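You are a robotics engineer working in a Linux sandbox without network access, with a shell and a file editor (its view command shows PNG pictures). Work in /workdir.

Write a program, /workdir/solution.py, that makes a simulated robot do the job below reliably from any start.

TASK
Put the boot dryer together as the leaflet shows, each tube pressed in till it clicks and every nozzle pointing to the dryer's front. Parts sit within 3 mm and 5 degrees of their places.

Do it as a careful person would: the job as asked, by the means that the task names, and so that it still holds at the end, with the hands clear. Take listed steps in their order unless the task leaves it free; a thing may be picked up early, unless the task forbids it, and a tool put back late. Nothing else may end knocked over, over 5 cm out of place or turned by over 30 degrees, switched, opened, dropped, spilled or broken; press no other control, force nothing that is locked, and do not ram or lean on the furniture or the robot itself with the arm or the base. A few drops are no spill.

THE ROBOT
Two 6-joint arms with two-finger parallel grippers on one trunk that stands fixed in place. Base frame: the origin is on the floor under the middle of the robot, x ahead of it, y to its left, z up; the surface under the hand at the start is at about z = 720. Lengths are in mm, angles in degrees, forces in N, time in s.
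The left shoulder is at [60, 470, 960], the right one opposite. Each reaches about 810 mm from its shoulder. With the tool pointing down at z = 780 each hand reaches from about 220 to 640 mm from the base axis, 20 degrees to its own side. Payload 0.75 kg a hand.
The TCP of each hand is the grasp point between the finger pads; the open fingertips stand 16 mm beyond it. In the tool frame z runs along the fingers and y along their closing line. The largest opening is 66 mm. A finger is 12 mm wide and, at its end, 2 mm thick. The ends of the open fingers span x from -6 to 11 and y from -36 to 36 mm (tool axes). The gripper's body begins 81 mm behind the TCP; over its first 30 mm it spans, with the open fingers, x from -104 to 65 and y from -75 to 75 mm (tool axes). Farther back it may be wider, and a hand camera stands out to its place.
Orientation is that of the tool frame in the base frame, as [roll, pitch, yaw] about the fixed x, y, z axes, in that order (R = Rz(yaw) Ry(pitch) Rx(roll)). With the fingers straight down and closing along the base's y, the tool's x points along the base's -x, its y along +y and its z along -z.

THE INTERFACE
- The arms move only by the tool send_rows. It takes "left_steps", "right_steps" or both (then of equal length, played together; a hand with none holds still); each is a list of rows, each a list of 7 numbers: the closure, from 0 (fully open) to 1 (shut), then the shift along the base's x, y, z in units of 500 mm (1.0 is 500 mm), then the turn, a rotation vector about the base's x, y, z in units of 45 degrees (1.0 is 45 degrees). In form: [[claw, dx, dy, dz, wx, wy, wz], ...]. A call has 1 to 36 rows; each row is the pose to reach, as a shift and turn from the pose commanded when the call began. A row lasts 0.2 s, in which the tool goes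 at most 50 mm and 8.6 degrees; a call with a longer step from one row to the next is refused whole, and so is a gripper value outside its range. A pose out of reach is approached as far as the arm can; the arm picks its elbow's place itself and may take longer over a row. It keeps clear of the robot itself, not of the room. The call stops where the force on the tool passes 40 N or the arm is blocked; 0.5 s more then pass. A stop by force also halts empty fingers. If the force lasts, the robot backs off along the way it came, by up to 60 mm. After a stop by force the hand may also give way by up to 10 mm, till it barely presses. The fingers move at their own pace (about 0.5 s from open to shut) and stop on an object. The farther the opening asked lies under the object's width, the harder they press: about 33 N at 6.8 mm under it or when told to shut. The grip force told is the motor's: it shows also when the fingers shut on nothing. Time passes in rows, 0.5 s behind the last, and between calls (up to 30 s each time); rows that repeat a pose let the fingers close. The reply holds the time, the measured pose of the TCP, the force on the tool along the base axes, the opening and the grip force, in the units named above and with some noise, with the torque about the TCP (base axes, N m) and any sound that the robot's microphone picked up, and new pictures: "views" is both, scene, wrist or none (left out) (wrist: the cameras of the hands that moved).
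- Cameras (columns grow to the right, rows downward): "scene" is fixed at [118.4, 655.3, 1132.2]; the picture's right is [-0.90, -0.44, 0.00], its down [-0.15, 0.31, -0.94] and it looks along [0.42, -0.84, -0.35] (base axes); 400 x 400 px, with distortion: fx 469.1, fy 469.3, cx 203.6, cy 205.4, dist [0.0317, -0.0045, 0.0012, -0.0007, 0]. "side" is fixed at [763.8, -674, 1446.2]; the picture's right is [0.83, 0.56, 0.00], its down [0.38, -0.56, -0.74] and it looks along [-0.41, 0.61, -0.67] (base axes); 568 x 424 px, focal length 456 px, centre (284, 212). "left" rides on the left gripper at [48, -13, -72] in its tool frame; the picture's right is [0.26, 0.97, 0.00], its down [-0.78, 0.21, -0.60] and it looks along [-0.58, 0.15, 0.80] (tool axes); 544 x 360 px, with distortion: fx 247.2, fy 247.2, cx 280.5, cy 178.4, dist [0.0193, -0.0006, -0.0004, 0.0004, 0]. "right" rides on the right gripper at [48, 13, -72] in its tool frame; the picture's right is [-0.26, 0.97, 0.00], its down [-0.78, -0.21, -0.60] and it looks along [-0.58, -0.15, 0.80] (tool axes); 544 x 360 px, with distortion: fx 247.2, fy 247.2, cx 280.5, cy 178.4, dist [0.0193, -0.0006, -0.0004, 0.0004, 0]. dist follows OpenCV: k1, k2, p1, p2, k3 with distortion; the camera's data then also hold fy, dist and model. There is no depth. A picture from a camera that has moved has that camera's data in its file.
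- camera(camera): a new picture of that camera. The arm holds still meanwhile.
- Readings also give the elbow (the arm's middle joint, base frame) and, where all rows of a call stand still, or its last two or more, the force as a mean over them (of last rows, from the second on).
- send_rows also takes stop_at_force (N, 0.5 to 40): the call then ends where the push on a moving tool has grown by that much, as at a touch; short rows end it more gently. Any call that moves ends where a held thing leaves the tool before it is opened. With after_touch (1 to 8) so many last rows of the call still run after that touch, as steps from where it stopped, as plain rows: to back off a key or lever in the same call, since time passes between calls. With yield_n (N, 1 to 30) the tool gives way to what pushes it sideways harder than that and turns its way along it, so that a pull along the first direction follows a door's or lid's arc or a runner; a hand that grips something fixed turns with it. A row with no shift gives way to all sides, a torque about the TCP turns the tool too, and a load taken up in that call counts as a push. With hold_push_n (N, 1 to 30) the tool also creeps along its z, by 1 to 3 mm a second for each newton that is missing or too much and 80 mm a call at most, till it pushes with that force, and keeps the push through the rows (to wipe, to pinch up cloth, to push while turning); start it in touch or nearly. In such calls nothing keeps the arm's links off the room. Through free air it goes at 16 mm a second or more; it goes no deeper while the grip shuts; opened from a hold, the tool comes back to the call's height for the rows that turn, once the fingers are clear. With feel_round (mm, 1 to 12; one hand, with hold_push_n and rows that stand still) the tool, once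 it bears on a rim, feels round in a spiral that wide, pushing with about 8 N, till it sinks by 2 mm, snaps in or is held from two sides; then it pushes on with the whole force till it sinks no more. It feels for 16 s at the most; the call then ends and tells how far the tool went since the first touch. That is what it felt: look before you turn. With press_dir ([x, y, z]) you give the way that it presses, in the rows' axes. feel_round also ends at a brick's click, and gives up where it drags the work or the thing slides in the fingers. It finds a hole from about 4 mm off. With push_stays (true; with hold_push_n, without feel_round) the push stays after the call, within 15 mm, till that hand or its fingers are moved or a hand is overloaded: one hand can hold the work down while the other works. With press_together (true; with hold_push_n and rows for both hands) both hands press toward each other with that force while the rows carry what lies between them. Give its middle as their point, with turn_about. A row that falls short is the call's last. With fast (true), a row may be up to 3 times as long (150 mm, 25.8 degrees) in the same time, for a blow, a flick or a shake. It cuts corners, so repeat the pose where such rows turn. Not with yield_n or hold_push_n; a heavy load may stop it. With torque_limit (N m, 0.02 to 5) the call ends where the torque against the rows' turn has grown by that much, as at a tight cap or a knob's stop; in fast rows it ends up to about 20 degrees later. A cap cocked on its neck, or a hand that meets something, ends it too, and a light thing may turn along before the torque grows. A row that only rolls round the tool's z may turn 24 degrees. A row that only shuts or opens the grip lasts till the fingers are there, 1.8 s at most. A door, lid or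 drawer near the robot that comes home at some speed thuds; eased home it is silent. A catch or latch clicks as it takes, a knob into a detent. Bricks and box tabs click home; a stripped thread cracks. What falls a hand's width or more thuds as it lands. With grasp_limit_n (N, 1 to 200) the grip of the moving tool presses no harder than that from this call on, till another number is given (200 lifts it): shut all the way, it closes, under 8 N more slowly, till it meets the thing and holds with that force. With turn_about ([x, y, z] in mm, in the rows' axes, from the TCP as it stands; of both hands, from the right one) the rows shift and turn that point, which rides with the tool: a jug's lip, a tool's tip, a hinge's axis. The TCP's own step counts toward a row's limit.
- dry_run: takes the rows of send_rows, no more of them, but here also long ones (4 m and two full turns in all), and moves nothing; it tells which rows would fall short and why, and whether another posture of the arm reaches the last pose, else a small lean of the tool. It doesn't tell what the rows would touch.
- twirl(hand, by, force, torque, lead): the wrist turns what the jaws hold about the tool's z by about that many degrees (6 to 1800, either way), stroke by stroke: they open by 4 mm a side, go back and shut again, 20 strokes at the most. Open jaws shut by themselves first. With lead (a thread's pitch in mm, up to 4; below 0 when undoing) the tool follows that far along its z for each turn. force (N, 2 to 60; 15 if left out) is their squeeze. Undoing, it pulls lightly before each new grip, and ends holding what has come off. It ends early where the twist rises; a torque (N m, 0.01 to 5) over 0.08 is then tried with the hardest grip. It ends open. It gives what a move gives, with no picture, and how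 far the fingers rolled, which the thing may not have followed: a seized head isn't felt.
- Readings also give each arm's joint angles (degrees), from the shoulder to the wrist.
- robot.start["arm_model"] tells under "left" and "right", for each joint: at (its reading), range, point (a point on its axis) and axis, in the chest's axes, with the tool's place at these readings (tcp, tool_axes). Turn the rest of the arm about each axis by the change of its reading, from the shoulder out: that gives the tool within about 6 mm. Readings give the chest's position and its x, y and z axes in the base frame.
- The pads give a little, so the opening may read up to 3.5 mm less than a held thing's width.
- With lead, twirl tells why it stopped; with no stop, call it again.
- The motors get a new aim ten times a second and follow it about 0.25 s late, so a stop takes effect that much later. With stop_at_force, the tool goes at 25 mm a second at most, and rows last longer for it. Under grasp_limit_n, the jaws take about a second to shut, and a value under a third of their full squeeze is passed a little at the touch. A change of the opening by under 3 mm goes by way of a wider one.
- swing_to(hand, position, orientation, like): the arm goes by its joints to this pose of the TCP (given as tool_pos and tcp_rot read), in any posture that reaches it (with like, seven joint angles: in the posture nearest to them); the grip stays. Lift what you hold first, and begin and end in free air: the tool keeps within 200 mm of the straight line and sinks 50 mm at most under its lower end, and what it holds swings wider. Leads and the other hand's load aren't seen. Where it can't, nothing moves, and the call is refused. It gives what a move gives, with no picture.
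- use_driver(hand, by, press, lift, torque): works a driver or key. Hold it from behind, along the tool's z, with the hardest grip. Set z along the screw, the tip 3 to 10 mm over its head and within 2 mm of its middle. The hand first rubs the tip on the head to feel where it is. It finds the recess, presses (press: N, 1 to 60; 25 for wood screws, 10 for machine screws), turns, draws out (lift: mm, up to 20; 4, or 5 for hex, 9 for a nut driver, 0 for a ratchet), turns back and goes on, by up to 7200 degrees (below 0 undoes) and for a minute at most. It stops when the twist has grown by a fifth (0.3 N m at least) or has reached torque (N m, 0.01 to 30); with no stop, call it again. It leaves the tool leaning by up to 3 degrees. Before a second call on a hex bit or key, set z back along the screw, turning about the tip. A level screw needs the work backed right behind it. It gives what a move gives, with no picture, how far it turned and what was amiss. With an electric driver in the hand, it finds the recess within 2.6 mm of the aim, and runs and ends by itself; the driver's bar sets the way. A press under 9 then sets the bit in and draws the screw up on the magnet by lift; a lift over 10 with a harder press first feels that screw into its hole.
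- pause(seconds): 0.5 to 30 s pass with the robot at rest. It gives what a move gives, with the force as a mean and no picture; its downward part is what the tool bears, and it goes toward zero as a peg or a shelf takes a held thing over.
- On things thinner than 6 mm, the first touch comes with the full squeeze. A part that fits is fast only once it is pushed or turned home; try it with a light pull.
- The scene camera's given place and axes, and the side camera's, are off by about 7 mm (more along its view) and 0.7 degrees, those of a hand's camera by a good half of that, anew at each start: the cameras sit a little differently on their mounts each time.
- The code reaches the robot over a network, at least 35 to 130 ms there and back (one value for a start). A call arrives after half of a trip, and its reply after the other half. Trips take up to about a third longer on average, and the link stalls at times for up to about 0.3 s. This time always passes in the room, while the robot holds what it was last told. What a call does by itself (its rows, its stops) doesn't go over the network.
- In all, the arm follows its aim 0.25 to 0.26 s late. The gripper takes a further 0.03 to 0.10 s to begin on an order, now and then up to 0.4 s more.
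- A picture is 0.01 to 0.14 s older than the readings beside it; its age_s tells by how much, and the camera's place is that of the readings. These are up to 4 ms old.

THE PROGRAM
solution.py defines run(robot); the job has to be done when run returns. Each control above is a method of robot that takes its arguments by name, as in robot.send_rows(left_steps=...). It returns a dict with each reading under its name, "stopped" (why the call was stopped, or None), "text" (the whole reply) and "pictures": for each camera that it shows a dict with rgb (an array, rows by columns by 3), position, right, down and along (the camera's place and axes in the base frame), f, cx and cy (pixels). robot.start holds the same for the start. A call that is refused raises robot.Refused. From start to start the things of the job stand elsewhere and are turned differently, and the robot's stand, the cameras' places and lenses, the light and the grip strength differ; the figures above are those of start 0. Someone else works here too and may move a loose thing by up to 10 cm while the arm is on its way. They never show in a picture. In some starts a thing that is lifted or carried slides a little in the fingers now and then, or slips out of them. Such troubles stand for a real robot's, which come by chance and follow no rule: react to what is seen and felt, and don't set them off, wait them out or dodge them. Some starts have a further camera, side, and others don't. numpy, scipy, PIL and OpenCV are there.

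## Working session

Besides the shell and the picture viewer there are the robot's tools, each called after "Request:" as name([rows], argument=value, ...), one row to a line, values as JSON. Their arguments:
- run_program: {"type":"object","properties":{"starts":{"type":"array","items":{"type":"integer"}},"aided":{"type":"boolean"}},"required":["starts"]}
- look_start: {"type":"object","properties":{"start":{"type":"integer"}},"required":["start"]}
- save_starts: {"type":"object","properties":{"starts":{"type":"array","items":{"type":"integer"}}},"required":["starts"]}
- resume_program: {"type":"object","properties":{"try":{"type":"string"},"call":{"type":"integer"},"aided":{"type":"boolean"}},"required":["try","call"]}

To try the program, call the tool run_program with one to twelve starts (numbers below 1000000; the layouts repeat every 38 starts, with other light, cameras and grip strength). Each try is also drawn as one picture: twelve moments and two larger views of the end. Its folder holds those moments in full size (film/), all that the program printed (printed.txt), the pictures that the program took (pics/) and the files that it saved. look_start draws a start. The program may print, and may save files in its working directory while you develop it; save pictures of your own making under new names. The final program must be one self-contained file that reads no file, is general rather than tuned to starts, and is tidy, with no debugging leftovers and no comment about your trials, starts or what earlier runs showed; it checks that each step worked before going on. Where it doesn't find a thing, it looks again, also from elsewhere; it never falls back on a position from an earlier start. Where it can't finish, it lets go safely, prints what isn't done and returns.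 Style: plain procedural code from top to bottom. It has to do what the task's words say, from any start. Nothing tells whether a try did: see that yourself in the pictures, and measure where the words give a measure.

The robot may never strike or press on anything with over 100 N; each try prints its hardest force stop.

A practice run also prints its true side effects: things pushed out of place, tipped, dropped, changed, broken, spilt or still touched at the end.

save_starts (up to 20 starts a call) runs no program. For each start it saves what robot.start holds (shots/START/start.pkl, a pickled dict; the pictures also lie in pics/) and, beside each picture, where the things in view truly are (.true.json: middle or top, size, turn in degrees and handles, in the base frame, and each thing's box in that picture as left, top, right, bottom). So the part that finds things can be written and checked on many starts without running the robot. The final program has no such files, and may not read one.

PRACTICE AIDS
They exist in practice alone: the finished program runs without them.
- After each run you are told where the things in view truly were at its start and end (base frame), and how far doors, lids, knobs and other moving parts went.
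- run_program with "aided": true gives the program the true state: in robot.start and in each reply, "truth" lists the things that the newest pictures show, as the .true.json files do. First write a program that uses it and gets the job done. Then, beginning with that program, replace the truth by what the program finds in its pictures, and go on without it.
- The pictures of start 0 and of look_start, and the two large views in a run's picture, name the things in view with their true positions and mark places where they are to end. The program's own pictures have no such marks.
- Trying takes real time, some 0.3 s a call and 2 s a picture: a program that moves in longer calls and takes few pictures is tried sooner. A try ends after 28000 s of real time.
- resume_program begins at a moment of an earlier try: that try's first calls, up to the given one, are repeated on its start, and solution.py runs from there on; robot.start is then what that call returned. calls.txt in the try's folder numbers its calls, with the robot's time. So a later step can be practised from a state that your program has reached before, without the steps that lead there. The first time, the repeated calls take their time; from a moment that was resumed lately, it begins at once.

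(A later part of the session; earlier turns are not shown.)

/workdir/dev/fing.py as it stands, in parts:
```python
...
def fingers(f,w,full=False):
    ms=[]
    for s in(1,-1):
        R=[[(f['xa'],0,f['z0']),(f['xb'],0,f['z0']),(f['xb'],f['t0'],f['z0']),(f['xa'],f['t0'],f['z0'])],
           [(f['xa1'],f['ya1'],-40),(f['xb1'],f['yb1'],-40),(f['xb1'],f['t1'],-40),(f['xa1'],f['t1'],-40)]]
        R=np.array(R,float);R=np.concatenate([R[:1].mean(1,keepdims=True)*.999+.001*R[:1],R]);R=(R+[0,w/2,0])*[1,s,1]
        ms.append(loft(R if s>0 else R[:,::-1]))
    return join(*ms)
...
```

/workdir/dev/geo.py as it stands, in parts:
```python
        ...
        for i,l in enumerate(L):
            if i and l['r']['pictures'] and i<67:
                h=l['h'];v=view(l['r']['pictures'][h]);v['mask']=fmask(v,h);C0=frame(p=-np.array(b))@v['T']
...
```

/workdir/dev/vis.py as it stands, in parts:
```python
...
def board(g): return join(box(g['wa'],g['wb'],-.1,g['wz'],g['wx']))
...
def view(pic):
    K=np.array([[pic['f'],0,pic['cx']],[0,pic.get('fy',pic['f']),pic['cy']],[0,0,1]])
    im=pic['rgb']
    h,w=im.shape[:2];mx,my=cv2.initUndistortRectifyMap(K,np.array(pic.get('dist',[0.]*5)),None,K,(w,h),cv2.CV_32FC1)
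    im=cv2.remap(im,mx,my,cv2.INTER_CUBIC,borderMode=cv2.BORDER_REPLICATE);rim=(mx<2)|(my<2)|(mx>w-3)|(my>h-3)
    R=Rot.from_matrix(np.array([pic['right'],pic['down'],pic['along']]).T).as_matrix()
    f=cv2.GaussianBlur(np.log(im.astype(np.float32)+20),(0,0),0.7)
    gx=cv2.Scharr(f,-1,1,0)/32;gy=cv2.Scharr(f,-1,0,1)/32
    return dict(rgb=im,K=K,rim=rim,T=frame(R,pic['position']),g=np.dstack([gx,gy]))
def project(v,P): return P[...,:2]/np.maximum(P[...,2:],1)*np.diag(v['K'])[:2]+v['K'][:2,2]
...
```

View /workdir/v/a.png

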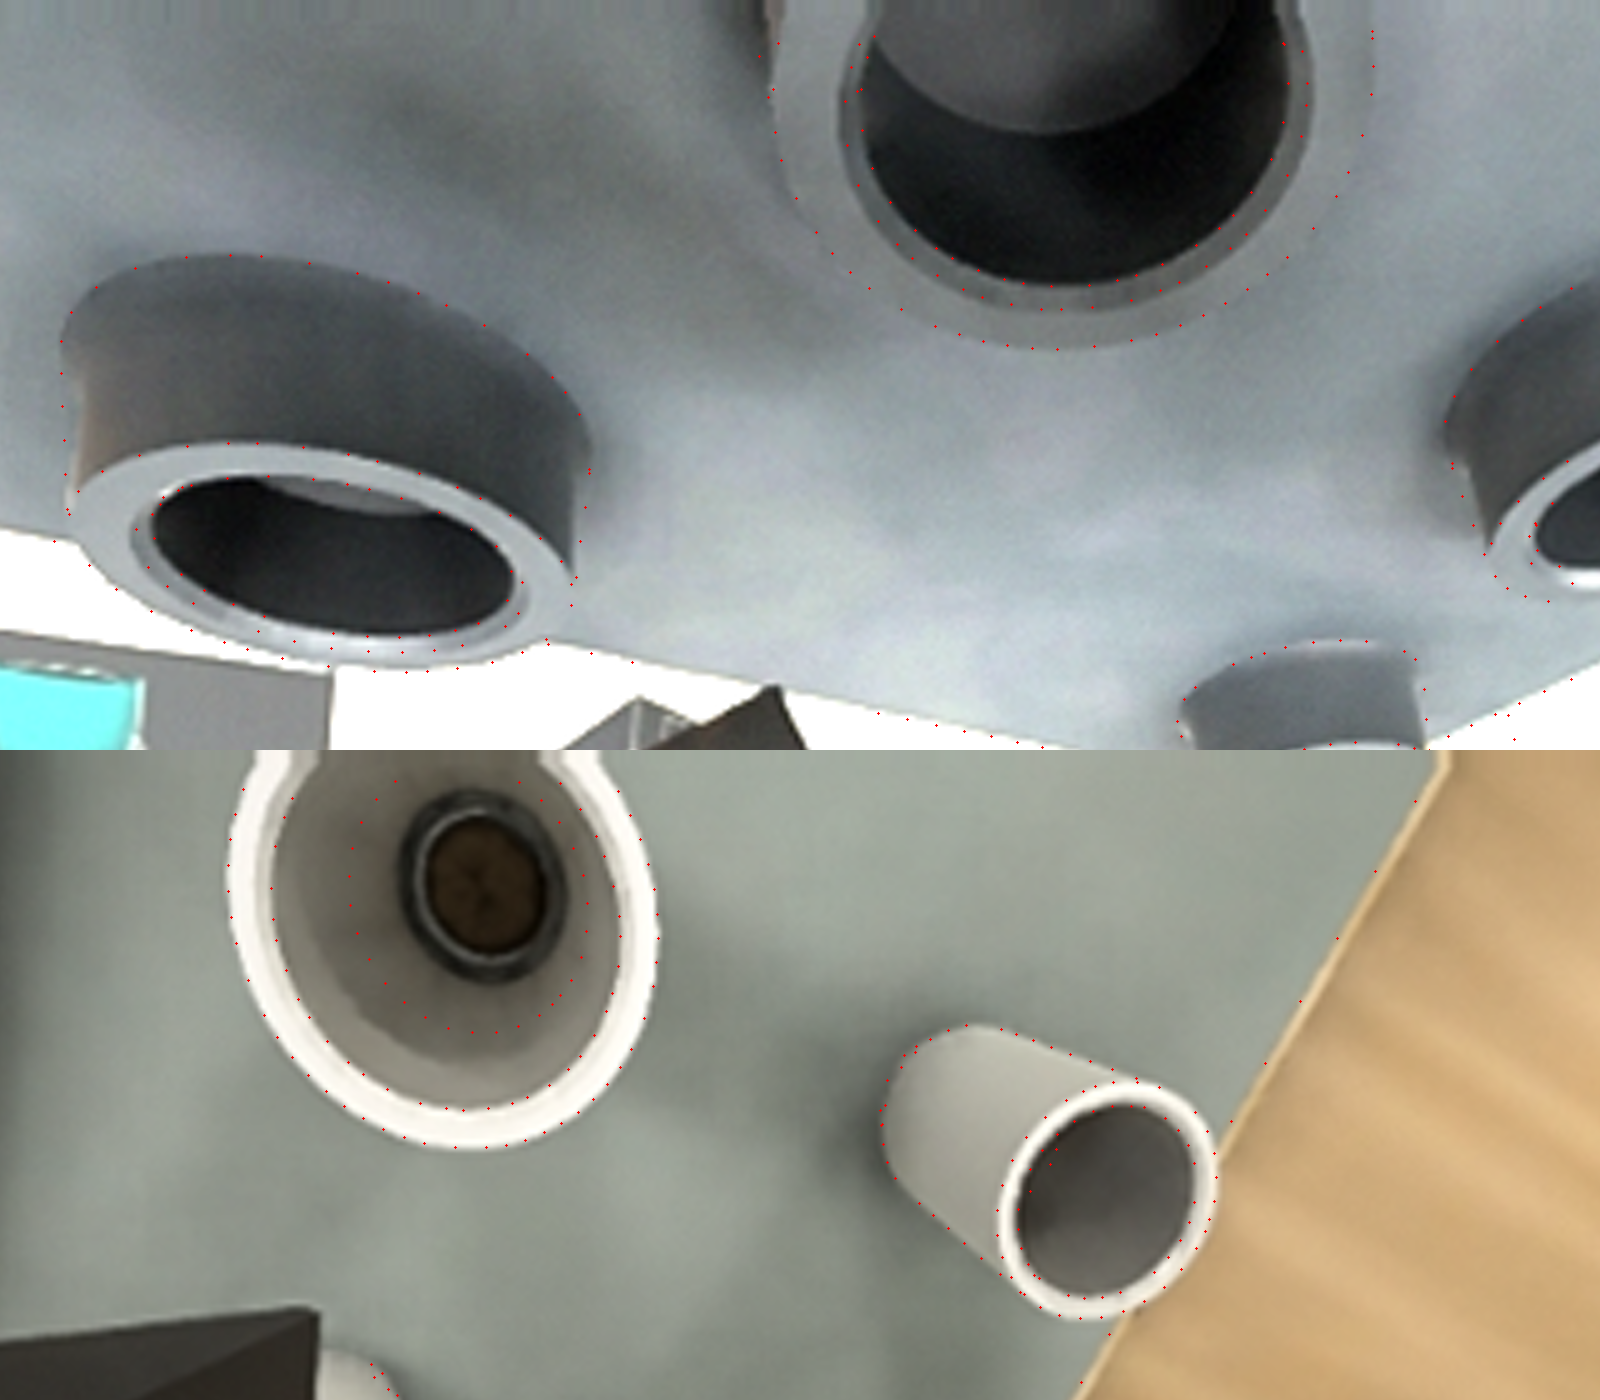

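```bash
cd /workdir; mkdir -p src; cat > src/a_geometry.py <<'E'
"""Puts the boot dryer together in the leaflet's order.

All planning is done in the work board's frame: the origin lies on the mat under the middle of the
dryer's base, x points to the dryer's back, y to the robot's left, z up. Units: mm, degrees, N.
"""
import cv2
import numpy as np
from numpy.linalg import inv, norm
from scipy.spatial.transform import Rotation

# ---------------------------------------------------------------- poses

UP = np.array([0.0, 0.0, 1.0])


def unit(v):
    return v / np.maximum(norm(v, axis=-1, keepdims=True), 1e-9)


def turn(vector):
    return Rotation.from_rotvec(vector, degrees=True).as_matrix()


def turn_vector(matrix):
    return Rotation.from_matrix(matrix).as_rotvec(degrees=True)


def about_y(angle):
    c, s = np.cos(np.radians(angle)), np.sin(np.radians(angle))
    return np.array([[c, 0, s], [0, 1, 0], [-s, 0, c]])


def about_z(angle):
    c, s = np.cos(np.radians(angle)), np.sin(np.radians(angle))
    return np.array([[c, -s, 0], [s, c, 0], [0, 0, 1]])


def frame(rotation=np.eye(3), at=(0, 0, 0)):
    pose = np.eye(4)
    pose[:3, :3], pose[:3, 3] = rotation, at
    return pose


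def place(pose, points):
    return np.asarray(points) @ pose[:3, :3].T + pose[:3, 3]


def twist(six):
    """The pose for a shift (three numbers) and a turn vector (three more)."""
    return frame(turn(six[3:]), six[:3])


def untwist(pose):
    return np.r_[pose[:3, 3], turn_vector(pose[:3, :3])]


def difference(goal, start):
    """Shift and turn, along the outer axes, that lead from one pose to another."""
    return np.r_[goal[:3, 3] - start[:3, 3], turn_vector(goal[:3, :3] @ start[:3, :3].T)]


def moved(pose, six):
    return frame(turn(six[3:]) @ pose[:3, :3], pose[:3, 3] + six[:3])


def shifted(pose, by):
    return frame(pose[:3, :3], pose[:3, 3] + by)


def heading(vector):
    return np.degrees(np.arctan2(vector[1], vector[0]))


def wrapped(angle):
    return (angle + 180) % 360 - 180


def lean(pose):
    return np.degrees(np.arccos(np.clip(pose[2, 2], -1, 1)))


def spread(*sigmas):
    return np.diag(np.array(sigmas, float) ** 2)


def grid(*axes):
    return np.stack(np.meshgrid(*axes, indexing="ij"), -1).reshape(-1, len(axes))


# ---------------------------------------------------------------- shapes of the things

RADIUS = 18.5                   # of the tubes and of the nozzles' collars
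SPIGOT = 16.7                   # length of the narrow end that goes into a socket or a tube
TUBE_LENGTH = {"long": 156.4, "short": 91.4}
NOZZLE_BEND = {"orange": (2.5, 51.9, 9.9), "teal": (6.3, 34.5, 5.8)}    # stem, bend's radius, lip
BASE_HALF, BASE_TOP, SOCKET_TOP = (84.8, 124.7), 57.1, 74.9
SOCKETS = {"long": [(42.1, 75), (42.1, -75)], "short": [(-39.9, 45), (-39.9, -45)]}
MAT_MIDDLE, MAT_HALF, MAT_OVER_TABLE = (-29.9, 0), (155.6, 385.6), 11.5
HOLDERS, HOLDER_HALF, HOLDER_TOP = [(55, -215), (55, -320), (-60, -215), (-60, -320)], 25, 18.5
PEGS = [(x, -y) for x, y in HOLDERS]
ROUND = np.array([about_z(a)[:, 0] for a in range(0, 360, 12)])


def loft(rings):
    """A surface through rings of points: corners, four-sided faces, and edges with their two faces."""
    rings = np.array(rings, float)
    points = rings.reshape(-1, 3)
    i = np.arange(len(points)).reshape(rings.shape[:2])
    j, f = np.roll(i, -1, 1), i[:-1]
    faces = np.stack([i[:-1], j[:-1], j[1:], i[1:]], -1).reshape(-1, 4)
    edges = np.vstack([np.stack([i[:-1], i[1:], f, np.roll(f, 1, 1)], -1).reshape(-1, 4),
                       np.stack([i[1:-1], j[1:-1], f[:-1], f[1:]], -1).reshape(-1, 4)])
    corner = points[faces]
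    normals = unit(np.cross(corner[:, 2] - corner[:, 0], corner[:, 3] - corner[:, 1]))
    sharp = (normals[edges[:, 2]] * normals[edges[:, 3]]).sum(1) < 0.8
    return dict(points=points, faces=faces, edges=edges, normals=normals, sharp=sharp)


def join(meshes):
    p = np.cumsum([0] + [len(m["points"]) for m in meshes])
    f = np.cumsum([0] + [len(m["faces"]) for m in meshes])
    whole = {key: np.concatenate([m[key] for m in meshes]) for key in ("points", "normals", "sharp")}
    whole["faces"] = np.vstack([m["faces"] + a for m, a in zip(meshes, p)])
    whole["edges"] = np.vstack([m["edges"] + [a, a, b, b] for m, a, b in zip(meshes, p, f)])
    return whole


def circles(profile, middle=(0, 0)):
    return [ROUND * max(r, 0.01) + [*middle, z] for r, z in profile]


def oblong(a, b, z):
    return np.array([[a, b, z], [-a, b, z], [-a, -b, z], [a, -b, z]])


def block(half, low, high, middle):
    rings = [oblong(0.01, 0.01, low), oblong(*half, low), oblong(*half, high), oblong(0.01, 0.01, high)]
    return loft(np.array(rings) + [*middle, 0])


def base_mesh():
    r = 7.1
    arcs = np.array([[about_z(a + b)[:, 0] for b in np.linspace(0, 90, 5)] for a in (0, 90, 180, 270)])
    profile = [(r, 5.5)] + [(max(r * np.cos(a), 0.01), BASE_TOP - r + r * np.sin(a)) for a in np.linspace(0, np.pi / 2, 5)]
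    rings = [(oblong(BASE_HALF[0] - r, BASE_HALF[1] - r, z)[:, None] + arcs * out).reshape(-1, 3) for out, z in profile]
    rings.append(rings[-1] * [1e-4, 1e-4, 1])
    collar = [(23.2, BASE_TOP), (22.9, BASE_TOP), (21, BASE_TOP + 4), (21, SOCKET_TOP), (16.3, SOCKET_TOP),
              (15.2, SOCKET_TOP - 1.3), (15.2, BASE_TOP)]
    return join([loft(rings)] + [loft(circles(collar, at)) for pair in SOCKETS.values() for at in pair])


def tube_mesh(length):
    return loft(circles([(12, SPIGOT), (12, 0), (14.8, 0), (14.8, SPIGOT), (18.6, SPIGOT), (18.6, length),
                         (15.15, length), (15.15, SPIGOT), (12, SPIGOT)]))


def nozzle_rings(stem, radius, lip):
    """The rings of a nozzle that stands on its spigot and points along -x."""
    rings = circles([(0, 0), (14.7, 0), (14.7, SPIGOT), (RADIUS, SPIGOT), (RADIUS, 29.8)])
    sweep = np.radians(77)
    length = stem + radius * sweep + lip
    for s in np.r_[0, stem + radius * sweep * np.linspace(0, 1, 9), length]:
        angle = np.clip((s - stem) / radius, 0, sweep)
        across, _, along = about_y(-np.degrees(angle)).T
        middle = radius * across + [-radius, 0, 30.8 + min(s, stem)] + max(0, s - stem - radius * sweep) * along
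        wide, flat = 16.9 + 4 * s / length, 16.9 - 10.1 * (s / length) ** (35 / radius * 0.82)
        rings.append(middle + ROUND[:, :1] * flat * across + ROUND[:, 1:2] * [0, wide, 0])
    return rings + [middle + (rings[-1] - middle) * 1e-3]


def finger_rings(opening, back):
    """Both fingers in the tool's frame, from their tips back to z = back."""
    tip = np.array([(7.8, 0, 16), (-1.9, 0, 16), (-1.9, 2, 16), (7.8, 2, 16)])
    knee = np.array([(19, 4, -40), (-21.6, 5.3, -40), (-21.6, 26.3, -40), (19, 26.3, -40)])
    rings = np.array([tip.mean(0) + (tip - tip.mean(0)) * 1e-3, tip, tip + (knee - tip) * (16 - back) / 56])
    rings = rings + [0, opening / 2, 0]
    return rings, (rings * [1, -1, 1])[:, ::-1]


MESH = {kind: tube_mesh(length) for kind, length in TUBE_LENGTH.items()}
MESH.update({kind: loft(nozzle_rings(*bend)) for kind, bend in NOZZLE_BEND.items()})
MESH["base"] = base_mesh()
MESH["board"] = join([block(MAT_HALF, -0.1, 0, MAT_MIDDLE)]
                     + [block((HOLDER_HALF, HOLDER_HALF), 0, HOLDER_TOP, at) for at in HOLDERS])

E
cat > src/b_arms.py <<'E'

# ---------------------------------------------------------------- what is known while the job goes on

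SIDE = {"left": -1, "right": 1}
NOW = {}        # the robot and its latest reply
ARMS = {}       # for each hand: its calibration, the friction in its joints, what it holds
THINGS = []     # board, base and the parts found: kind, pose, how uncertain that is, state

# ---------------------------------------------------------------- the arms' geometry

UPPER_ARM, FOREARM, HAND, ELBOW_OFFSET = 305.9, 300.0, 200.0, 11.31
JOINT_LOW = np.array([-170, -60, 22, -165, -98, -168])
JOINT_HIGH = np.array([170, 66, 165, 165, 118, 168])
DEAD_BAND = np.array([0.13, 0.7, 0.4, 0.12, 0.2, 0.15])     # how far friction lets each joint trail its aim


def shoulder(hand):
    return np.array([60.0, -470.0 * SIDE[hand], 960.0])


def chain(hand, q):
    """The tool's pose in the robot's frame at these joint angles, the joints' axes and their places."""
    s = SIDE[hand]
    swivel = about_z(s * q[0])
    forearm = swivel @ about_y(q[1] + q[2])
    rolled = forearm @ about_z(s * q[3])
    tool = rolled @ about_y(q[4]) @ about_z(s * q[5])
    elbow = shoulder(hand) + UPPER_ARM * (swivel @ about_y(q[1] + ELBOW_OFFSET))[:, 2]
    wrist = elbow + FOREARM * forearm[:, 2]
    axes = np.array([s * UP, swivel[:, 1], swivel[:, 1], s * forearm[:, 2], rolled[:, 1], s * tool[:, 2]])
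    return frame(tool, wrist + HAND * tool[:, 2]), axes, np.array([shoulder(hand)] * 2 + [elbow] + [wrist] * 3)


def jacobian(hand, q):
    tool, axes, places = chain(hand, q)
    return np.vstack([np.radians(np.cross(axes, tool[:3, 3] - places)).T, axes.T])


def postures(hand, tool):
    """The joint angles (wrist bent either way) for a tool pose in the robot's frame; limits aside."""
    s = SIDE[hand]
    wrist = tool[:3, 3] - HAND * tool[:3, 2] - shoulder(hand)
    far = norm(wrist)
    if not 30 < far < UPPER_ARM + FOREARM:
        return []
    slope = np.degrees(np.arccos(wrist[2] / far))
    upper = slope - np.degrees(np.arccos((UPPER_ARM ** 2 + far ** 2 - FOREARM ** 2) / (2 * UPPER_ARM * far)))
    lower = slope + np.degrees(np.arccos((FOREARM ** 2 + far ** 2 - UPPER_ARM ** 2) / (2 * FOREARM * far)))
    m = (about_z(heading(wrist)) @ about_y(lower)).T @ tool[:3, :3]
    arm = [s * heading(wrist), upper - ELBOW_OFFSET, lower - upper + ELBOW_OFFSET]
    roll, spin = heading(m[:, 2]), heading((-m[2, 0], m[2, 1]))
    return [np.array(arm + [s * wrapped(roll + flip), bend, s * wrapped(spin + flip)])
            for flip, bend in ((0, lean(m)), (180, -lean(m)))]


def nearest_posture(hand, tool, like):
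    return min(postures(hand, tool), key=lambda q: np.abs(q - like).sum(), default=None)


def read_joints(hand):
    return np.delete(np.array(NOW["reply"][hand + "_joint angles"], float), 2)


def read_tool(hand):
    rotation = Rotation.from_euler("xyz", NOW["reply"][hand + "_tcp_rot"], degrees=True).as_matrix()
    return frame(rotation, NOW["reply"][hand + "_tool_pos"])


def read_opening(hand):
    return NOW["reply"][hand + "_grip_width"]


def true_tool(hand, q=None):
    """Where the tool truly is over the board, at these joint readings or at the present ones.

    The calibration has 18 numbers: the joints' offsets, a twist of the shoulder, a twist of the tool.
    """
    arm = ARMS[hand]
    error, rest = arm["error"], np.eye(4)
    if q is None:
        q = read_joints(hand)
        rest = inv(chain(hand, q)[0]) @ read_tool(hand)
    foot = frame(at=shoulder(hand)) @ twist(error[6:12]) @ frame(at=-shoulder(hand))
    return arm["stand"] @ foot @ chain(hand, q + error[:6])[0] @ rest @ twist(error[12:])


def true_postures(hand, tool):
    """The joint readings within the limits at which the tool truly has this pose over the board."""
    arm = ARMS[hand]
    error = arm["error"]
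    foot = frame(at=shoulder(hand)) @ twist(error[6:12]) @ frame(at=-shoulder(hand))
    found = [q - error[:6] for q in postures(hand, inv(arm["stand"] @ foot) @ tool @ inv(twist(error[12:])))]
    return [q for q in found if (q > JOINT_LOW).all() and (q < JOINT_HIGH).all()]


def set_up_arm(hand):
    start = NOW["reply"]["pictures"][hand]
    ARMS[hand] = dict(
        stand=frame(at=(0, 0, -731.5)), error=np.zeros(18),
        doubt=spread(0.8, 0.8, 0.8, 2.5, 2.5, 2.5, 5, 5, 2, 0.3, 0.3, 0.5, 0.7, 0.7, 0.7, 0.25, 0.25, 0.25),
        mount=inv(camera_pose(start)) @ read_tool(hand), slack=np.zeros(6), claw=0.0, holds=None)

E
cat > src/c_vision.py <<'E'

# ---------------------------------------------------------------- pictures and the edges in them


def camera_pose(picture):
    axes = np.array([picture["right"], picture["down"], picture["along"]]).T
    return frame(Rotation.from_matrix(axes).as_matrix(), picture["position"])


def make_view(picture):
    """The picture without distortion, and the slopes of its log brightness in each colour."""
    lens = np.array([[picture["f"], 0, picture["cx"]], [0, picture.get("fy", picture["f"]), picture["cy"]], [0, 0, 1]])
    rows, columns = picture["rgb"].shape[:2]
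    u, v = cv2.initUndistortRectifyMap(lens, np.array(picture.get("dist", np.zeros(5)), float), None, lens,
                                       (columns, rows), cv2.CV_32FC1)
    rgb = cv2.remap(np.ascontiguousarray(picture["rgb"]), u, v, cv2.INTER_CUBIC, borderMode=cv2.BORDER_REPLICATE)
    level = cv2.GaussianBlur(np.log(rgb.astype(np.float32) + 20), (0, 0), 0.7)
    return dict(rgb=rgb, lens=lens, level=level, blind=(u < 3) | (v < 3) | (u > columns - 4) | (v > rows - 4),
                slopes=[cv2.Scharr(level, -1, 1, 0) / 32, cv2.Scharr(level, -1, 0, 1) / 32], maps={})


def project(view, points):
    return points[..., :2] / np.maximum(points[..., 2:], 1) * np.diag(view["lens"])[:2] + view["lens"][:2, 2]


def pixel_index(view, pixels):
    rows, columns = view["blind"].shape
    return np.clip(pixels[..., 1] + 0.5, 0, rows - 1).astype(int), np.clip(pixels[..., 0] + 0.5, 0, columns - 1).astype(int)


def blind_fingers(view, hand):
    """Marks the part of a hand camera's picture that its fingers cover."""
    covered = np.zeros(view["blind"].shape, np.uint8)
    for rings in finger_rings(read_opening(hand), -66):
        corners = project(view, place(ARMS[hand]["mount"], rings.reshape(-1, 3)))
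        cv2.fillConvexPoly(covered, cv2.convexHull(corners.round().astype(np.int32)), 1)
    view["blind"] = view["blind"] | (cv2.dilate(covered, np.ones((9, 9))) > 0)


def outline(view, mesh, pose, gap=3.0):
    """Points every few pixels along a mesh's silhouette and creases; pose is in the camera's frame."""
    points, normals, edges = place(pose, mesh["points"]), mesh["normals"] @ pose[:3, :3].T, mesh["edges"]
    facing = (normals * points[mesh["faces"]].mean(1)).sum(1) < 0
    one, other = facing[edges[:, 2]], facing[edges[:, 3]]
    k = np.flatnonzero((one != other) | (mesh["sharp"] & (one | other)))
    length = norm(np.cross(unit(points[edges[k, 0]]), unit(points[edges[k, 1]])), axis=1) * view["lens"][0, 0]
    count = np.diff(np.floor(np.r_[0, np.cumsum(length / gap)])).astype(int)
    share = (np.arange(count.sum()) - np.repeat(np.cumsum(count) - count, count) + 0.5) / np.repeat(count, count)
    k = np.repeat(k, count)
    a, b = points[edges[k, 0]], points[edges[k, 1]]
    at, out = a + (b - a) * share[:, None], unit(normals[edges[k, 2]] + normals[edges[k, 3]])
    along = np.where(mesh["sharp"][k, None], b - a, np.cross(out, at))
    across = np.cross(at, along)
    across *= np.sign((across * out).sum(1))[:, None]
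    return dict(at=at, along=unit(along), out=out, across=unit(across[:, :2]), rim=(one != other)[k])


def subset(line, keep):
    return {key: values[keep] for key, values in line.items()}


def in_sight(view, points):
    return (points[..., 2] > 15) & ~view["blind"][pixel_index(view, project(view, points))]


def hidden_by(points, mesh, pose):
    """Which of the points (camera frame) lie behind a face of the mesh."""
    corners, normals = place(pose, mesh["points"]), mesh["normals"] @ pose[:3, :3].T
    faces = corners[mesh["faces"]]
    offsets = (normals * faces.mean(1)).sum(1)
    faces, normals, offsets = faces[offsets < 0], normals[offsets < 0], offsets[offsets < 0]
    towards = unit(corners.mean(0))
    cone = (unit(corners) @ towards).min()
    near = np.flatnonzero(unit(points) @ towards > (cone - 1e-3 if cone > 0 else -1))
    rays = unit(points[near]).astype(np.float32)
    through = np.ones((len(near), len(faces)), bool)
    for side in range(4):
        through &= rays @ np.cross(faces[:, side - 1], faces[:, side]).T.astype(np.float32) <= 0
    ray, face = np.nonzero(through)
    depth = offsets[face] / np.minimum((rays[ray] * normals[face]).sum(1), -1e-6)
    hidden = np.zeros(len(points), bool)
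    hidden[near[ray[depth < norm(points[near[ray]], axis=1) - 1.5]]] = True
    return hidden


def seen_outlines(view, shapes, others=()):
    """The parts of the outlines of shapes, (kind, pose in the camera's frame), that nothing hides."""
    lines = [outline(view, MESH[kind], pose) for kind, pose in shapes]
    lines = [subset(line, in_sight(view, line["at"])) for line in lines]
    points = np.vstack([line["at"] + 0.4 * line["out"] for line in lines])
    hidden = np.any([hidden_by(points, MESH[kind], pose) for kind, pose in [*shapes, *others]], axis=0)
    parts = np.split(hidden, np.cumsum([len(line["at"]) for line in lines])[:-1])
    return [subset(line, ~part) for line, part in zip(lines, parts)]


def edge_strength(slope_u, slope_v, across):
    """From 0 to 1: how clearly an edge runs square to this direction; changes of colour count more."""
    def size(change):
        grey = change.mean(-1)
        return np.sqrt(grey ** 2 + 3 * ((change - grey[..., None]) ** 2).sum(-1))

    u, v = across[..., :1], across[..., 1:]
    return np.maximum(size(slope_u * u + slope_v * v) - 1.5 * size(slope_v * u - slope_u * v), 0)


def match_edges(view, line, reach):
    """For each outline point: how many pixels farther out the likeliest edge lies, and how likely it is."""
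    if not len(line["at"]):
        return np.zeros(0), np.zeros(0)
    steps = np.arange(-np.ceil(2.5 * max(reach, 1)), np.ceil(2.5 * max(reach, 1)) + 0.1, 0.5)
    pixels = (project(view, line["at"])[:, None] + line["across"][:, None] * steps[:, None]).astype(np.float32)
    strength = edge_strength(*(cv2.remap(s, pixels, None, cv2.INTER_LINEAR) for s in view["slopes"]), line["across"][:, None])
    before, here, after = strength[:, :-2], strength[:, 1:-1], strength[:, 2:]
    peak = (here >= before) & (here > after) & ~view["blind"][pixel_index(view, pixels[:, 1:-1])]
    offset = np.where(peak, steps[1:-1] + 0.25 * (before - after) / np.minimum(before - 2 * here + after, -1e-9), 0)
    weight = peak * here ** 2 / (here ** 2 + 0.02 ** 2) * np.exp(-0.5 * (offset / reach) ** 2)
    best = np.arange(len(weight)), weight.argmax(1)
    return offset[best], weight[best]


def edge_maps(view, blur):
    """For eight directions, how near a pixel is to such an edge, less the clutter round it."""
    if blur not in view["maps"]:
        maps = []
        for angle in np.arange(8) * 22.5:
            strength = edge_strength(*view["slopes"], about_z(angle)[:2, 0].astype(np.float32)) * ~view["blind"]
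            near = cv2.dilate(strength ** 2 / (strength ** 2 + 0.03 ** 2), np.ones((2 * blur - 1, 2 * blur - 1)))
            maps.append((cv2.GaussianBlur(near, (0, 0), blur) - cv2.GaussianBlur(near, (0, 0), 6 * blur)) * ~view["blind"])
        view["maps"][blur] = np.array(maps)
    return view["maps"][blur]


def edge_scores(view, points, along, blur):
    """How well each of many guesses at an outline (guesses, points, 3; camera frame) lies on edges."""
    across = np.cross(points, along)
    direction = np.round(np.arctan2(across[..., 1], across[..., 0]) * 8 / np.pi).astype(int) % 8
    return (edge_maps(view, blur)[(direction, *pixel_index(view, project(view, points)))] * (points[..., 2] > 15)).sum(-1)


def pixel_motion(view, line, pose):
    """How far each outline point moves outward in the picture with a twist of pose in its own frame."""
    at, across = line["at"], line["across"]
    gain = np.c_[across, -(across * at[:, :2]).sum(1) / at[:, 2]] * view["lens"][0, 0] / at[:, 2:]
    return np.c_[gain @ pose[:3, :3], np.radians(np.cross(at - pose[:3, 3], gain)) @ pose[:3, :3]]


def likeliest_twist(view, line, pose, doubt, count=2500):
    """Of many twists of pose drawn from its uncertainty, the one that lays the outline best on edges."""
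    if len(line["at"]) < 10:
        return np.zeros(6)
    line = subset(line, slice(None, None, max(1, len(line["at"]) // 200)))
    draws = np.random.default_rng(0).normal(size=(count, 6)) * np.linspace(0, 1.5, count)[:, None] ** 0.4
    twists = draws @ np.linalg.cholesky(doubt).T
    turns = (pose[:3, :3] @ turn(twists[:, 3:]) @ pose[:3, :3].T).transpose(0, 2, 1)
    points = (line["at"] - pose[:3, 3]) @ turns + place(pose, twists[:, :3])[:, None]
    scores = edge_scores(view, points, line["along"] @ turns, 2)
    return twists[np.argmax(scores - 0.3 * (draws ** 2).sum(1))]


def blur_in_pixels(view, line, pose, doubt):
    motion = pixel_motion(view, line, pose)
    return np.sqrt(((motion @ doubt) * motion).sum(1).mean()) if len(motion) else 0.0


def gather(lines):
    return {key: np.concatenate([line[key] for line in lines]) for key in lines[0]}


# ---------------------------------------------------------------- fitting the models to a picture

EDGE_WEIGHT = 0.3       # what one matched edge point tells, in 1 / pixel ** 2
POSE_NOISE = spread(0.4, 0.4, 0.4, 0.12, 0.12, 0.12)        # what the calibration can't explain


def calibrate_mount(hand, view):
    """Finds where the camera sits on the hand from the edges of the open fingers."""
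    mesh = join([loft(rings) for rings in finger_rings(read_opening(hand), -40)])
    given = ARMS[hand]["mount"]

    def silhouette(pose):
        line = outline(view, mesh, pose)
        return subset(line, line["rim"] & in_sight(view, line["at"]))

    line = silhouette(given)
    shifts = grid(np.arange(-8, 8.1), np.arange(-8, 8.1), np.arange(-16, 16.1, 1.5))
    pixels, grey = project(view, line["at"] + shifts[:, None]), view["level"].mean(2)
    inside, outside = (grey[pixel_index(view, pixels + step * line["across"])] for step in (-2.5, 2.5))
    mount = shifted(given, shifts[np.clip(outside - inside, -0.5, 0.5).sum(1).argmax()])
    prior = inv(spread(4, 4, 4, 0.3, 0.3, 0.3))
    for reach in (4, 3, 2, 1.5, 1, 1):
        line = silhouette(mount)
        offset, weight = match_edges(view, line, reach)
        motion, off = pixel_motion(view, line, mount), untwist(inv(given) @ mount)
        weighted = motion.T * weight * EDGE_WEIGHT
        mount = mount @ twist(np.linalg.solve(weighted @ motion + prior, weighted @ offset - prior @ off))
    return mount, weight.mean()


def calibration_gain(hand):
    """How the tool's pose, in its own frame, changes with each number of the calibration."""
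    error, tool = ARMS[hand]["error"], true_tool(hand)
    columns = []
    for k in range(len(error)):
        error[k] += 0.01
        columns.append(untwist(inv(tool) @ true_tool(hand)) / 0.01)
        error[k] -= 0.01
    return np.array(columns).T


def fit_view(view, tool, tool_doubt, things):
    """Fits the tool's pose and the things' poses to the picture together, each held by its uncertainty.

    Returns the twists found (the tool's first), their covariance, and for each thing how well its
    outline matches and how many points of it were in sight.
    """
    mount = view["mount"]
    doubts = [tool_doubt] + [thing["doubt"] for thing in things]
    carried = [thing is view["holds"] for thing in things]
    twists = np.zeros((len(doubts), 6))

    def lay_out():
        camera = mount @ inv(tool @ twist(twists[0]))
        poses = [(mount @ thing["grip"] if held else camera @ thing["pose"]) @ twist(six)
                 for thing, held, six in zip(things, carried, twists[1:])]
        return poses, seen_outlines(view, [(thing["kind"], pose) for thing, pose in zip(things, poses)])

    poses, lines = lay_out()
    steady = [line for line, held, pose, thing in zip(lines, carried, poses, things)
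              if not held and blur_in_pixels(view, line, pose, thing["doubt"]) < 4]
    blur = blur_in_pixels(view, gather(steady), mount, tool_doubt)
    if blur > 3:
        twists[0] = untwist(inv(twist(likeliest_twist(view, gather(steady), mount, tool_doubt))))
        poses, lines = lay_out()
    for k, (line, pose, thing) in enumerate(zip(lines, poses, things), 1):
        own = blur_in_pixels(view, line, pose, thing["doubt"])
        if own > 3:
            twists[k] = likeliest_twist(view, line, pose, thing["doubt"])
        blur = max(blur, own)
    prior = np.zeros((twists.size, twists.size))
    for k, doubt in enumerate(doubts):
        prior[6 * k:6 * k + 6, 6 * k:6 * k + 6] = inv(doubt)
    for reach in (5, 4, 3, 2.5, 2, 1.5, 1.2, 1)[0 if blur > 3 else 3:]:
        poses, lines = lay_out()
        known, pull, quality = prior.copy(), -prior @ twists.ravel(), []
        for k, (line, pose, held) in enumerate(zip(lines, poses, carried), 1):
            offset, weight = match_edges(view, line, reach)
            motion = np.c_[pixel_motion(view, line, mount) * (held - 1), pixel_motion(view, line, pose)]
            index = np.r_[0:6, 6 * k:6 * k + 6]
            weighted = motion.T * weight * EDGE_WEIGHT
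            known[np.ix_(index, index)] += weighted @ motion
            pull[index] += weighted @ offset
            quality.append((weight.mean() if len(weight) else 0.0, len(weight)))
        twists += np.linalg.solve(known, pull).reshape(-1, 6)
    return twists, inv(known), quality


def hand_view(hand, picture):
    view = make_view(picture)
    blind_fingers(view, hand)
    view.update(hand=hand, mount=ARMS[hand]["mount"], holds=ARMS[hand]["holds"])
    return view


def learn_from(view):
    """Improves the hand's calibration and the poses of the things in sight, and notes how they match."""
    hand = view["hand"]
    arm, gain = ARMS[hand], calibration_gain(hand)
    tool, tool_doubt = true_tool(hand), gain @ arm["doubt"] @ gain.T + POSE_NOISE
    things = [thing for thing in THINGS if thing["state"] != "held" or thing is arm["holds"]]
    twists, doubt, quality = fit_view(view, tool, tool_doubt, things)
    kalman = arm["doubt"] @ gain.T @ inv(tool_doubt)
    arm["error"] += kalman @ twists[0]
    arm["doubt"] = arm["doubt"] - kalman @ (tool_doubt - doubt[:6, :6]) @ kalman.T
    view["tool"] = tool @ twist(twists[0])
    view["camera"] = view["mount"] @ inv(view["tool"])
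    for k, (thing, (match, count)) in enumerate(zip(things, quality), 1):
        thing["match"], thing["count"] = match, count
        if thing["kind"] != "board":
            key = "grip" if thing is arm["holds"] else "pose"
            thing[key] = thing[key] @ twist(twists[k])
            thing["doubt"] = doubt[6 * k:6 * k + 6, 6 * k:6 * k + 6] + spread(0.1, 0.1, 0.1, 0.05, 0.05, 0.05)
    return view


def look(hand):
    return learn_from(hand_view(hand, NOW["robot"].camera(camera=hand)["pictures"][hand]))

E
cat > src/d_motion.py <<'E'

# ---------------------------------------------------------------- moving


def send(hand, rows, **options):
    rows = [[ARMS[hand]["claw"], *(row[:3] / 500).tolist(), *(row[3:] / 45).tolist()] for row in rows]
    NOW["reply"] = NOW["robot"].send_rows(**{hand + "_steps": rows}, **options)
    return NOW["reply"]


def follow(hand, path, pace=1.0, **options):
    """Leads the joints through these readings, aiming each ahead by the band in which friction holds it.

    Returns whether the arm went all the way.
    """
    arm = ARMS[hand]
    corners, path = [nearest_posture(hand, read_tool(hand), read_joints(hand)), *path], []
    for a, b in zip(corners, corners[1:]):
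        probes = [chain(hand, a + (b - a) * share)[0] for share in np.linspace(0, 1, 5)]
        steps = np.array([difference(*pair) for pair in zip(probes[1:], probes)])
        size = max(4 * norm(steps[:, :3], axis=1).max() / 30, 4 * norm(steps[:, 3:], axis=1).max() / 6, np.abs(b - a).max() / 9)
        count = int(size / pace) + 1
        path += [a + (b - a) * k / count for k in range(1, count + 1)]
    while path:
        start, path, rest = read_tool(hand), path[:34], path[34:]
        q = begun = nearest_posture(hand, start, read_joints(hand))
        slack, rows = arm["slack"], []
        behind = jacobian(hand, q) @ slack
        for step in path:
            slack = np.clip(slack + 12 * (step - q), -DEAD_BAND, DEAD_BAND)
            q = step
            rows.append(difference(chain(hand, q)[0], start) + jacobian(hand, q) @ slack - behind)
        rows = shortened(rows + rows[-1:])
        reply = send(hand, rows, **options)
        reached = nearest_posture(hand, read_tool(hand), q)
        stuck = np.abs(reached - begun) < 0.1
        arm["slack"] = np.clip(slack + stuck * (q - reached), -DEAD_BAND, DEAD_BAND)
        if reply["stopped"] or "out of reach" in reply["text"]:
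            return False
        path = rest
    return True


def shortened(rows):
    """The rows, with any step that a row may not take cut down to what it may."""
    done = [np.zeros(6)]
    for row in rows:
        step = row - done[-1]
        done.append(done[-1] + step / max(1, norm(step[:3]) / 48, norm(step[3:]) / 8.2))
    return done[1:]


def straight_path(hand, goal, start=None, like=None):
    """Joint readings that lead the tool along a straight line to its goal, or None."""
    start = true_tool(hand) if start is None else start
    path = [read_joints(hand) if like is None else like]
    way = difference(goal, start)
    count = int(max(norm(way[:3]) / 12, norm(way[3:]) / 4)) + 1
    for k in range(1, count + 1):
        q = min(true_postures(hand, moved(start, way * k / count)), key=lambda q: np.abs(q - path[-1]).sum(), default=None)
        if q is None or np.abs(q - path[-1]).max() > 50:
            return None
        path.append(q)
    return path[1:]


def settle(hand, goal, within=0.8, tries=5, **options):
    """Goes straight to a pose of the tool and corrects till it is there; returns how far off it ends."""
    for _ in range(tries):
        path = straight_path(hand, goal)
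        if path is None or not follow(hand, path, **options):
            break
        off = difference(goal, true_tool(hand))
        if norm(off[:3]) < within and norm(off[3:]) < within:
            break
    return norm(difference(goal, true_tool(hand))[:3])


def set_claw(hand, claw, **options):
    ARMS[hand]["claw"] = float(claw)
    return send(hand, [np.zeros(6)] * 2, **options)

E
cat > dev/harness.py <<'E'
"""Dev only: logs every call and picture of a run."""
import pickle,time,copy,numpy as np,cv2
T0=time.process_time()
def say(*a):
    with open('dbg.txt','a') as f: print(*[np.round(x,1) if isinstance(x,(np.ndarray,float)) else x for x in a],file=f)
class Spy:
    def __init__(s,robot): s.robot=robot;s.start=robot.start;s.Refused=robot.Refused;s.n=0;s.truth=robot.start.get('truth')
    def __getattr__(s,name):
        def call(**kw):
            r=getattr(s.robot,name)(**kw);s.n+=1;s.truth=r.get('truth',s.truth)
            h='left' if 'left_steps' in kw or kw.get('hand')=='left' else 'right'
            if name!='camera' and 't' in r:
                extra=[l for l in r['text'].split('\n') if not l.startswith(('left_','right_','chest','t:')) and 'joints allow' not in l]
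                say(f'  #{s.n}',name[:5],h[0],r['t'],len(kw.get(h+'_steps',[])),r[h+'_tool_pos'],'F',r[h+'_force'],'w',r[h+'_grip_width'],r[h+'_gripper_force'],'q',np.round(np.delete(r[h+'_joint angles'],2)).astype(int),{k:v for k,v in kw.items() if 'steps' not in k} or '',extra or '')
            return r
        return call
def overlay(S,view,name):
    arm=S.ARMS[view['hand']];things=[t for t in S.THINGS if t['state']!='held' or t is arm['holds']]
    lines=S.seen_outlines(view,[(t['kind'],view['mount']@t['grip'] if t is arm['holds'] else view['camera']@t['pose']) for t in things])
    s=1.5;im=cv2.resize(view['rgb'][:,:,::-1],None,fx=s,fy=s,interpolation=cv2.INTER_CUBIC)
    for l in lines:
        for p in S.project(view,l['at']): cv2.circle(im,tuple(int(x) for x in np.round((p+.5)*s-.5)),0,(255,0,255),-1)
    cv2.putText(im,name,(5,530),0,.7,(0,255,0),2);cv2.imwrite(f'ov_{name}.jpg',im,[1,92])
def watch(S,robot):
    spy=Spy(robot);learn=S.learn_from
    def learn2(view,*a,**k):
        h=view['hand'];t0=S.true_tool(h);v=learn(view,*a,**k);overlay(S,view,f'{spy.n:03d}')
        say(f'  #{spy.n} look',h[0],'dtool',S.difference(view['tool'],t0),' '.join(f"{t['kind'][:2]}{'*' if t['state']=='held' else ''}:{t['match']:.2f}/{t['count']}" for t in S.THINGS if t.get('count')),'cpu',round(time.process_time()-T0))
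        return v
    S.learn_from=learn2
    return spy
E
cat > dev/build.sh <<'E'
cd /workdir; cat src/*.py > dev/core.py
E
sh dev/build.sh; cat > dev/exp.py <<'E'
import core as S
from core import *
from harness import *
def ori(az,tilt,roll=0): return about_z(az)@about_y(180-tilt)@about_z(roll)
def radial(h,p): return heading(np.array(p)-place(ARMS[h]['stand'],shoulder(h)))
def jump(h,T):
    q=min(true_postures(h,T),key=lambda q:np.abs(q-read_joints(h)).sum());return follow(h,[q])
def init(robot):
    spy=watch(S,robot);NOW.update(robot=spy,reply=robot.start)
    b=[t for t in robot.start['truth'] if t['name']=='boot dryer base'][0]['centre'];NOW['b']=np.array([b[0],b[1],731.5])
    for h in SIDE:
        set_up_arm(h);ARMS[h]['stand']=frame(at=-NOW['b']);ARMS[h]['mount'],q=calibrate_mount(h,make_view(robot.start['pictures'][h]));say('mount',h,q)
    def add(k,x,y,z=0,a=0,d=spread(1,1,.5,.5,.5,1)): THINGS.append(dict(kind=k,pose=frame(about_z(a),(x,y,z)),doubt=d,state='loose'))
    add('board',0,0,d=spread(*[.001]*6));add('base',0,0,d=spread(.5,.5,.1,.05,.05,.2))
    for a in [('long',-60,215),('long',55,320),('short',55,215),('short',-60,320),('orange',55,-215,2.7,35),('orange',-60,-320,2.7,60),('teal',55,-320,2.7,-50),('teal',-60,-215,2.7,-25)]: add(*a)
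    for h in SIDE: S.learn_from(hand_view(h,robot.start['pictures'][h]))
    return spy
def truth(spy,name):
    for t in spy.truth:
        if name in t['name']: say('    truth',t['name'],np.array(t['centre'])-NOW['b'],t['yaw'],t['tilt'],t['foot_top_z'])
def grab(h,th,T,back=45):
    settle(h,T@frame(at=(0,0,-back)),2);look(h);settle(h,T);look(h);set_claw(h,1)
    th['grip']=inv(true_tool(h))@th['pose'];th['state']='held';ARMS[h]['holds']=th;th['doubt']=spread(2,2,2,2,2,2);say('grip',untwist(th['grip']))
    look(h);say('grip',untwist(th['grip']))
    settle(h,shifted(true_tool(h),[0,0,40]),3,pace=.5);th['doubt']=spread(2,2,2,2,2,2);look(h);say('grip',untwist(th['grip']))
def drop(h,claw=0):
    th=ARMS[h]['holds'];th['pose']=true_tool(h)@th['grip'];th['state']='loose';ARMS[h]['holds']=None;th['doubt']=spread(2,2,2,2,2,3);set_claw(h,claw)
def where(h): return untwist(true_tool(h)@ARMS[h]['holds']['grip'])
E
cat > solution.py <<'E'
import sys;sys.path.insert(0,'/workdir/dev')
from exp import *
def run(robot):
    spy=init(robot)
    jump('right',frame(ori(10,0),(-150,-400,330)));look('right')
    h='left';th=THINGS[2]
    jump(h,frame(ori(-30,-10),(-60,215,300)));look(h)
    p=th['pose'][:3,3]+[0,0,85];T=frame(ori(radial(h,p)-20,35),p)
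    jump(h,T@frame(at=(0,0,-120)));look(h);grab(h,th,T)
    s=np.array([42.1,75,SOCKET_TOP]);
    def goal(z,az):
        g=th['grip'];R=ori(az,0)@about_y(-35);Tt=frame(R)@g
        R=turn(np.degrees(np.cross(Tt[:3,2],UP)))@R;return frame(R,s+[0,0,z]-R@g[:3,3])
    az=radial(h,s)
    settle(h,shifted(true_tool(h),[0,0,70]),5);jump(h,goal(40,az));look(h);settle(h,goal(15,az));look(h);say('at',where(h));settle(h,goal(4,az));look(h);say('at',where(h));truth(spy,'long')
    for z in (-2,-6,-10,-14,-18):
        settle(h,goal(z,az),tries=1);say('at',z,where(h))
    look(h);say('at',where(h));truth(spy,'long')
    for f in (8,15,22,30):
        r=send(h,[np.zeros(6)]*6,hold_push_n=f,press_dir=[0,0,-1]);th['doubt']=spread(2,2,2,2,2,2);look(h);say('at',where(h),'grip',untwist(th['grip']));truth(spy,'long')
    for k in range(4):
        send(h,[np.array([0,0,6,0,0,0.])]*2);say('at',where(h))
    th['doubt']=spread(2,2,2,2,2,2);look(h);truth(spy,'long');truth(spy,'base')
    drop(h);settle(h,true_tool(h)@frame(at=(0,0,-70)),3);look(h);say('pose',untwist(th['pose']));truth(spy,'long')
E
```

```text
(no output)
```

Request:
run_program(starts=[4], aided=true)

```text
start 4: the program ran to its end; ended at 75 s after 59 calls; force stops 0; side effects: none; picture: runs/006_start4/film.png
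truly, at the start (base frame, mm): orange nozzle middle [511.0, -205.0, 781.0], turned -55.0 degrees; orange nozzle middle [402.0, -315.0, 781.0], turned -30.0 degrees; teal nozzle middle [520.0, -294.0, 774.0], turned -140.0 degrees; teal nozzle middle [403.0, -192.0, 774.0], turned -115.0 degrees; long dryer tube middle [525.0, 340.0, 809.0], turned -90.0 degrees; long dryer tube middle [410.0, 235.0, 809.0], turned -90.0 degrees; short dryer tube middle [525.0, 235.0, 777.0], turned -90.0 degrees; short dryer tube middle [410.0, 340.0, 777.0], turned -90.0 degrees; boot dryer base middle [470.0, 20.0, 769.0], turned -90.0 degrees; boot dryer work board middle [440.0, 20.0, 735.0], turned -90.0 degrees
truly, at the end (base frame, mm): orange nozzle middle [511.0, -205.0, 781.0], turned -55.0 degrees; orange nozzle middle [402.0, -315.0, 781.0], turned -30.0 degrees; teal nozzle middle [520.0, -294.0, 774.0], turned -140.0 degrees; teal nozzle middle [403.0, -192.0, 774.0], turned -115.0 degrees; long dryer tube middle [525.0, 340.0, 809.0], turned -90.0 degrees; long dryer tube middle [513.0, 95.0, 869.0], turned -77.0 degrees; short dryer tube middle [525.0, 235.0, 777.0], turned -90.0 degrees; short dryer tube middle [410.0, 340.0, 777.0], turned -90.0 degrees; boot dryer base middle [471.0, 20.0, 769.0], turned -90.0 degrees; boot dryer work board middle [440.0, 20.0, 735.0], turned -90.0 degrees; leaflet middle [747.0, 35.0, 853.0], turned -84.0 degrees
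```

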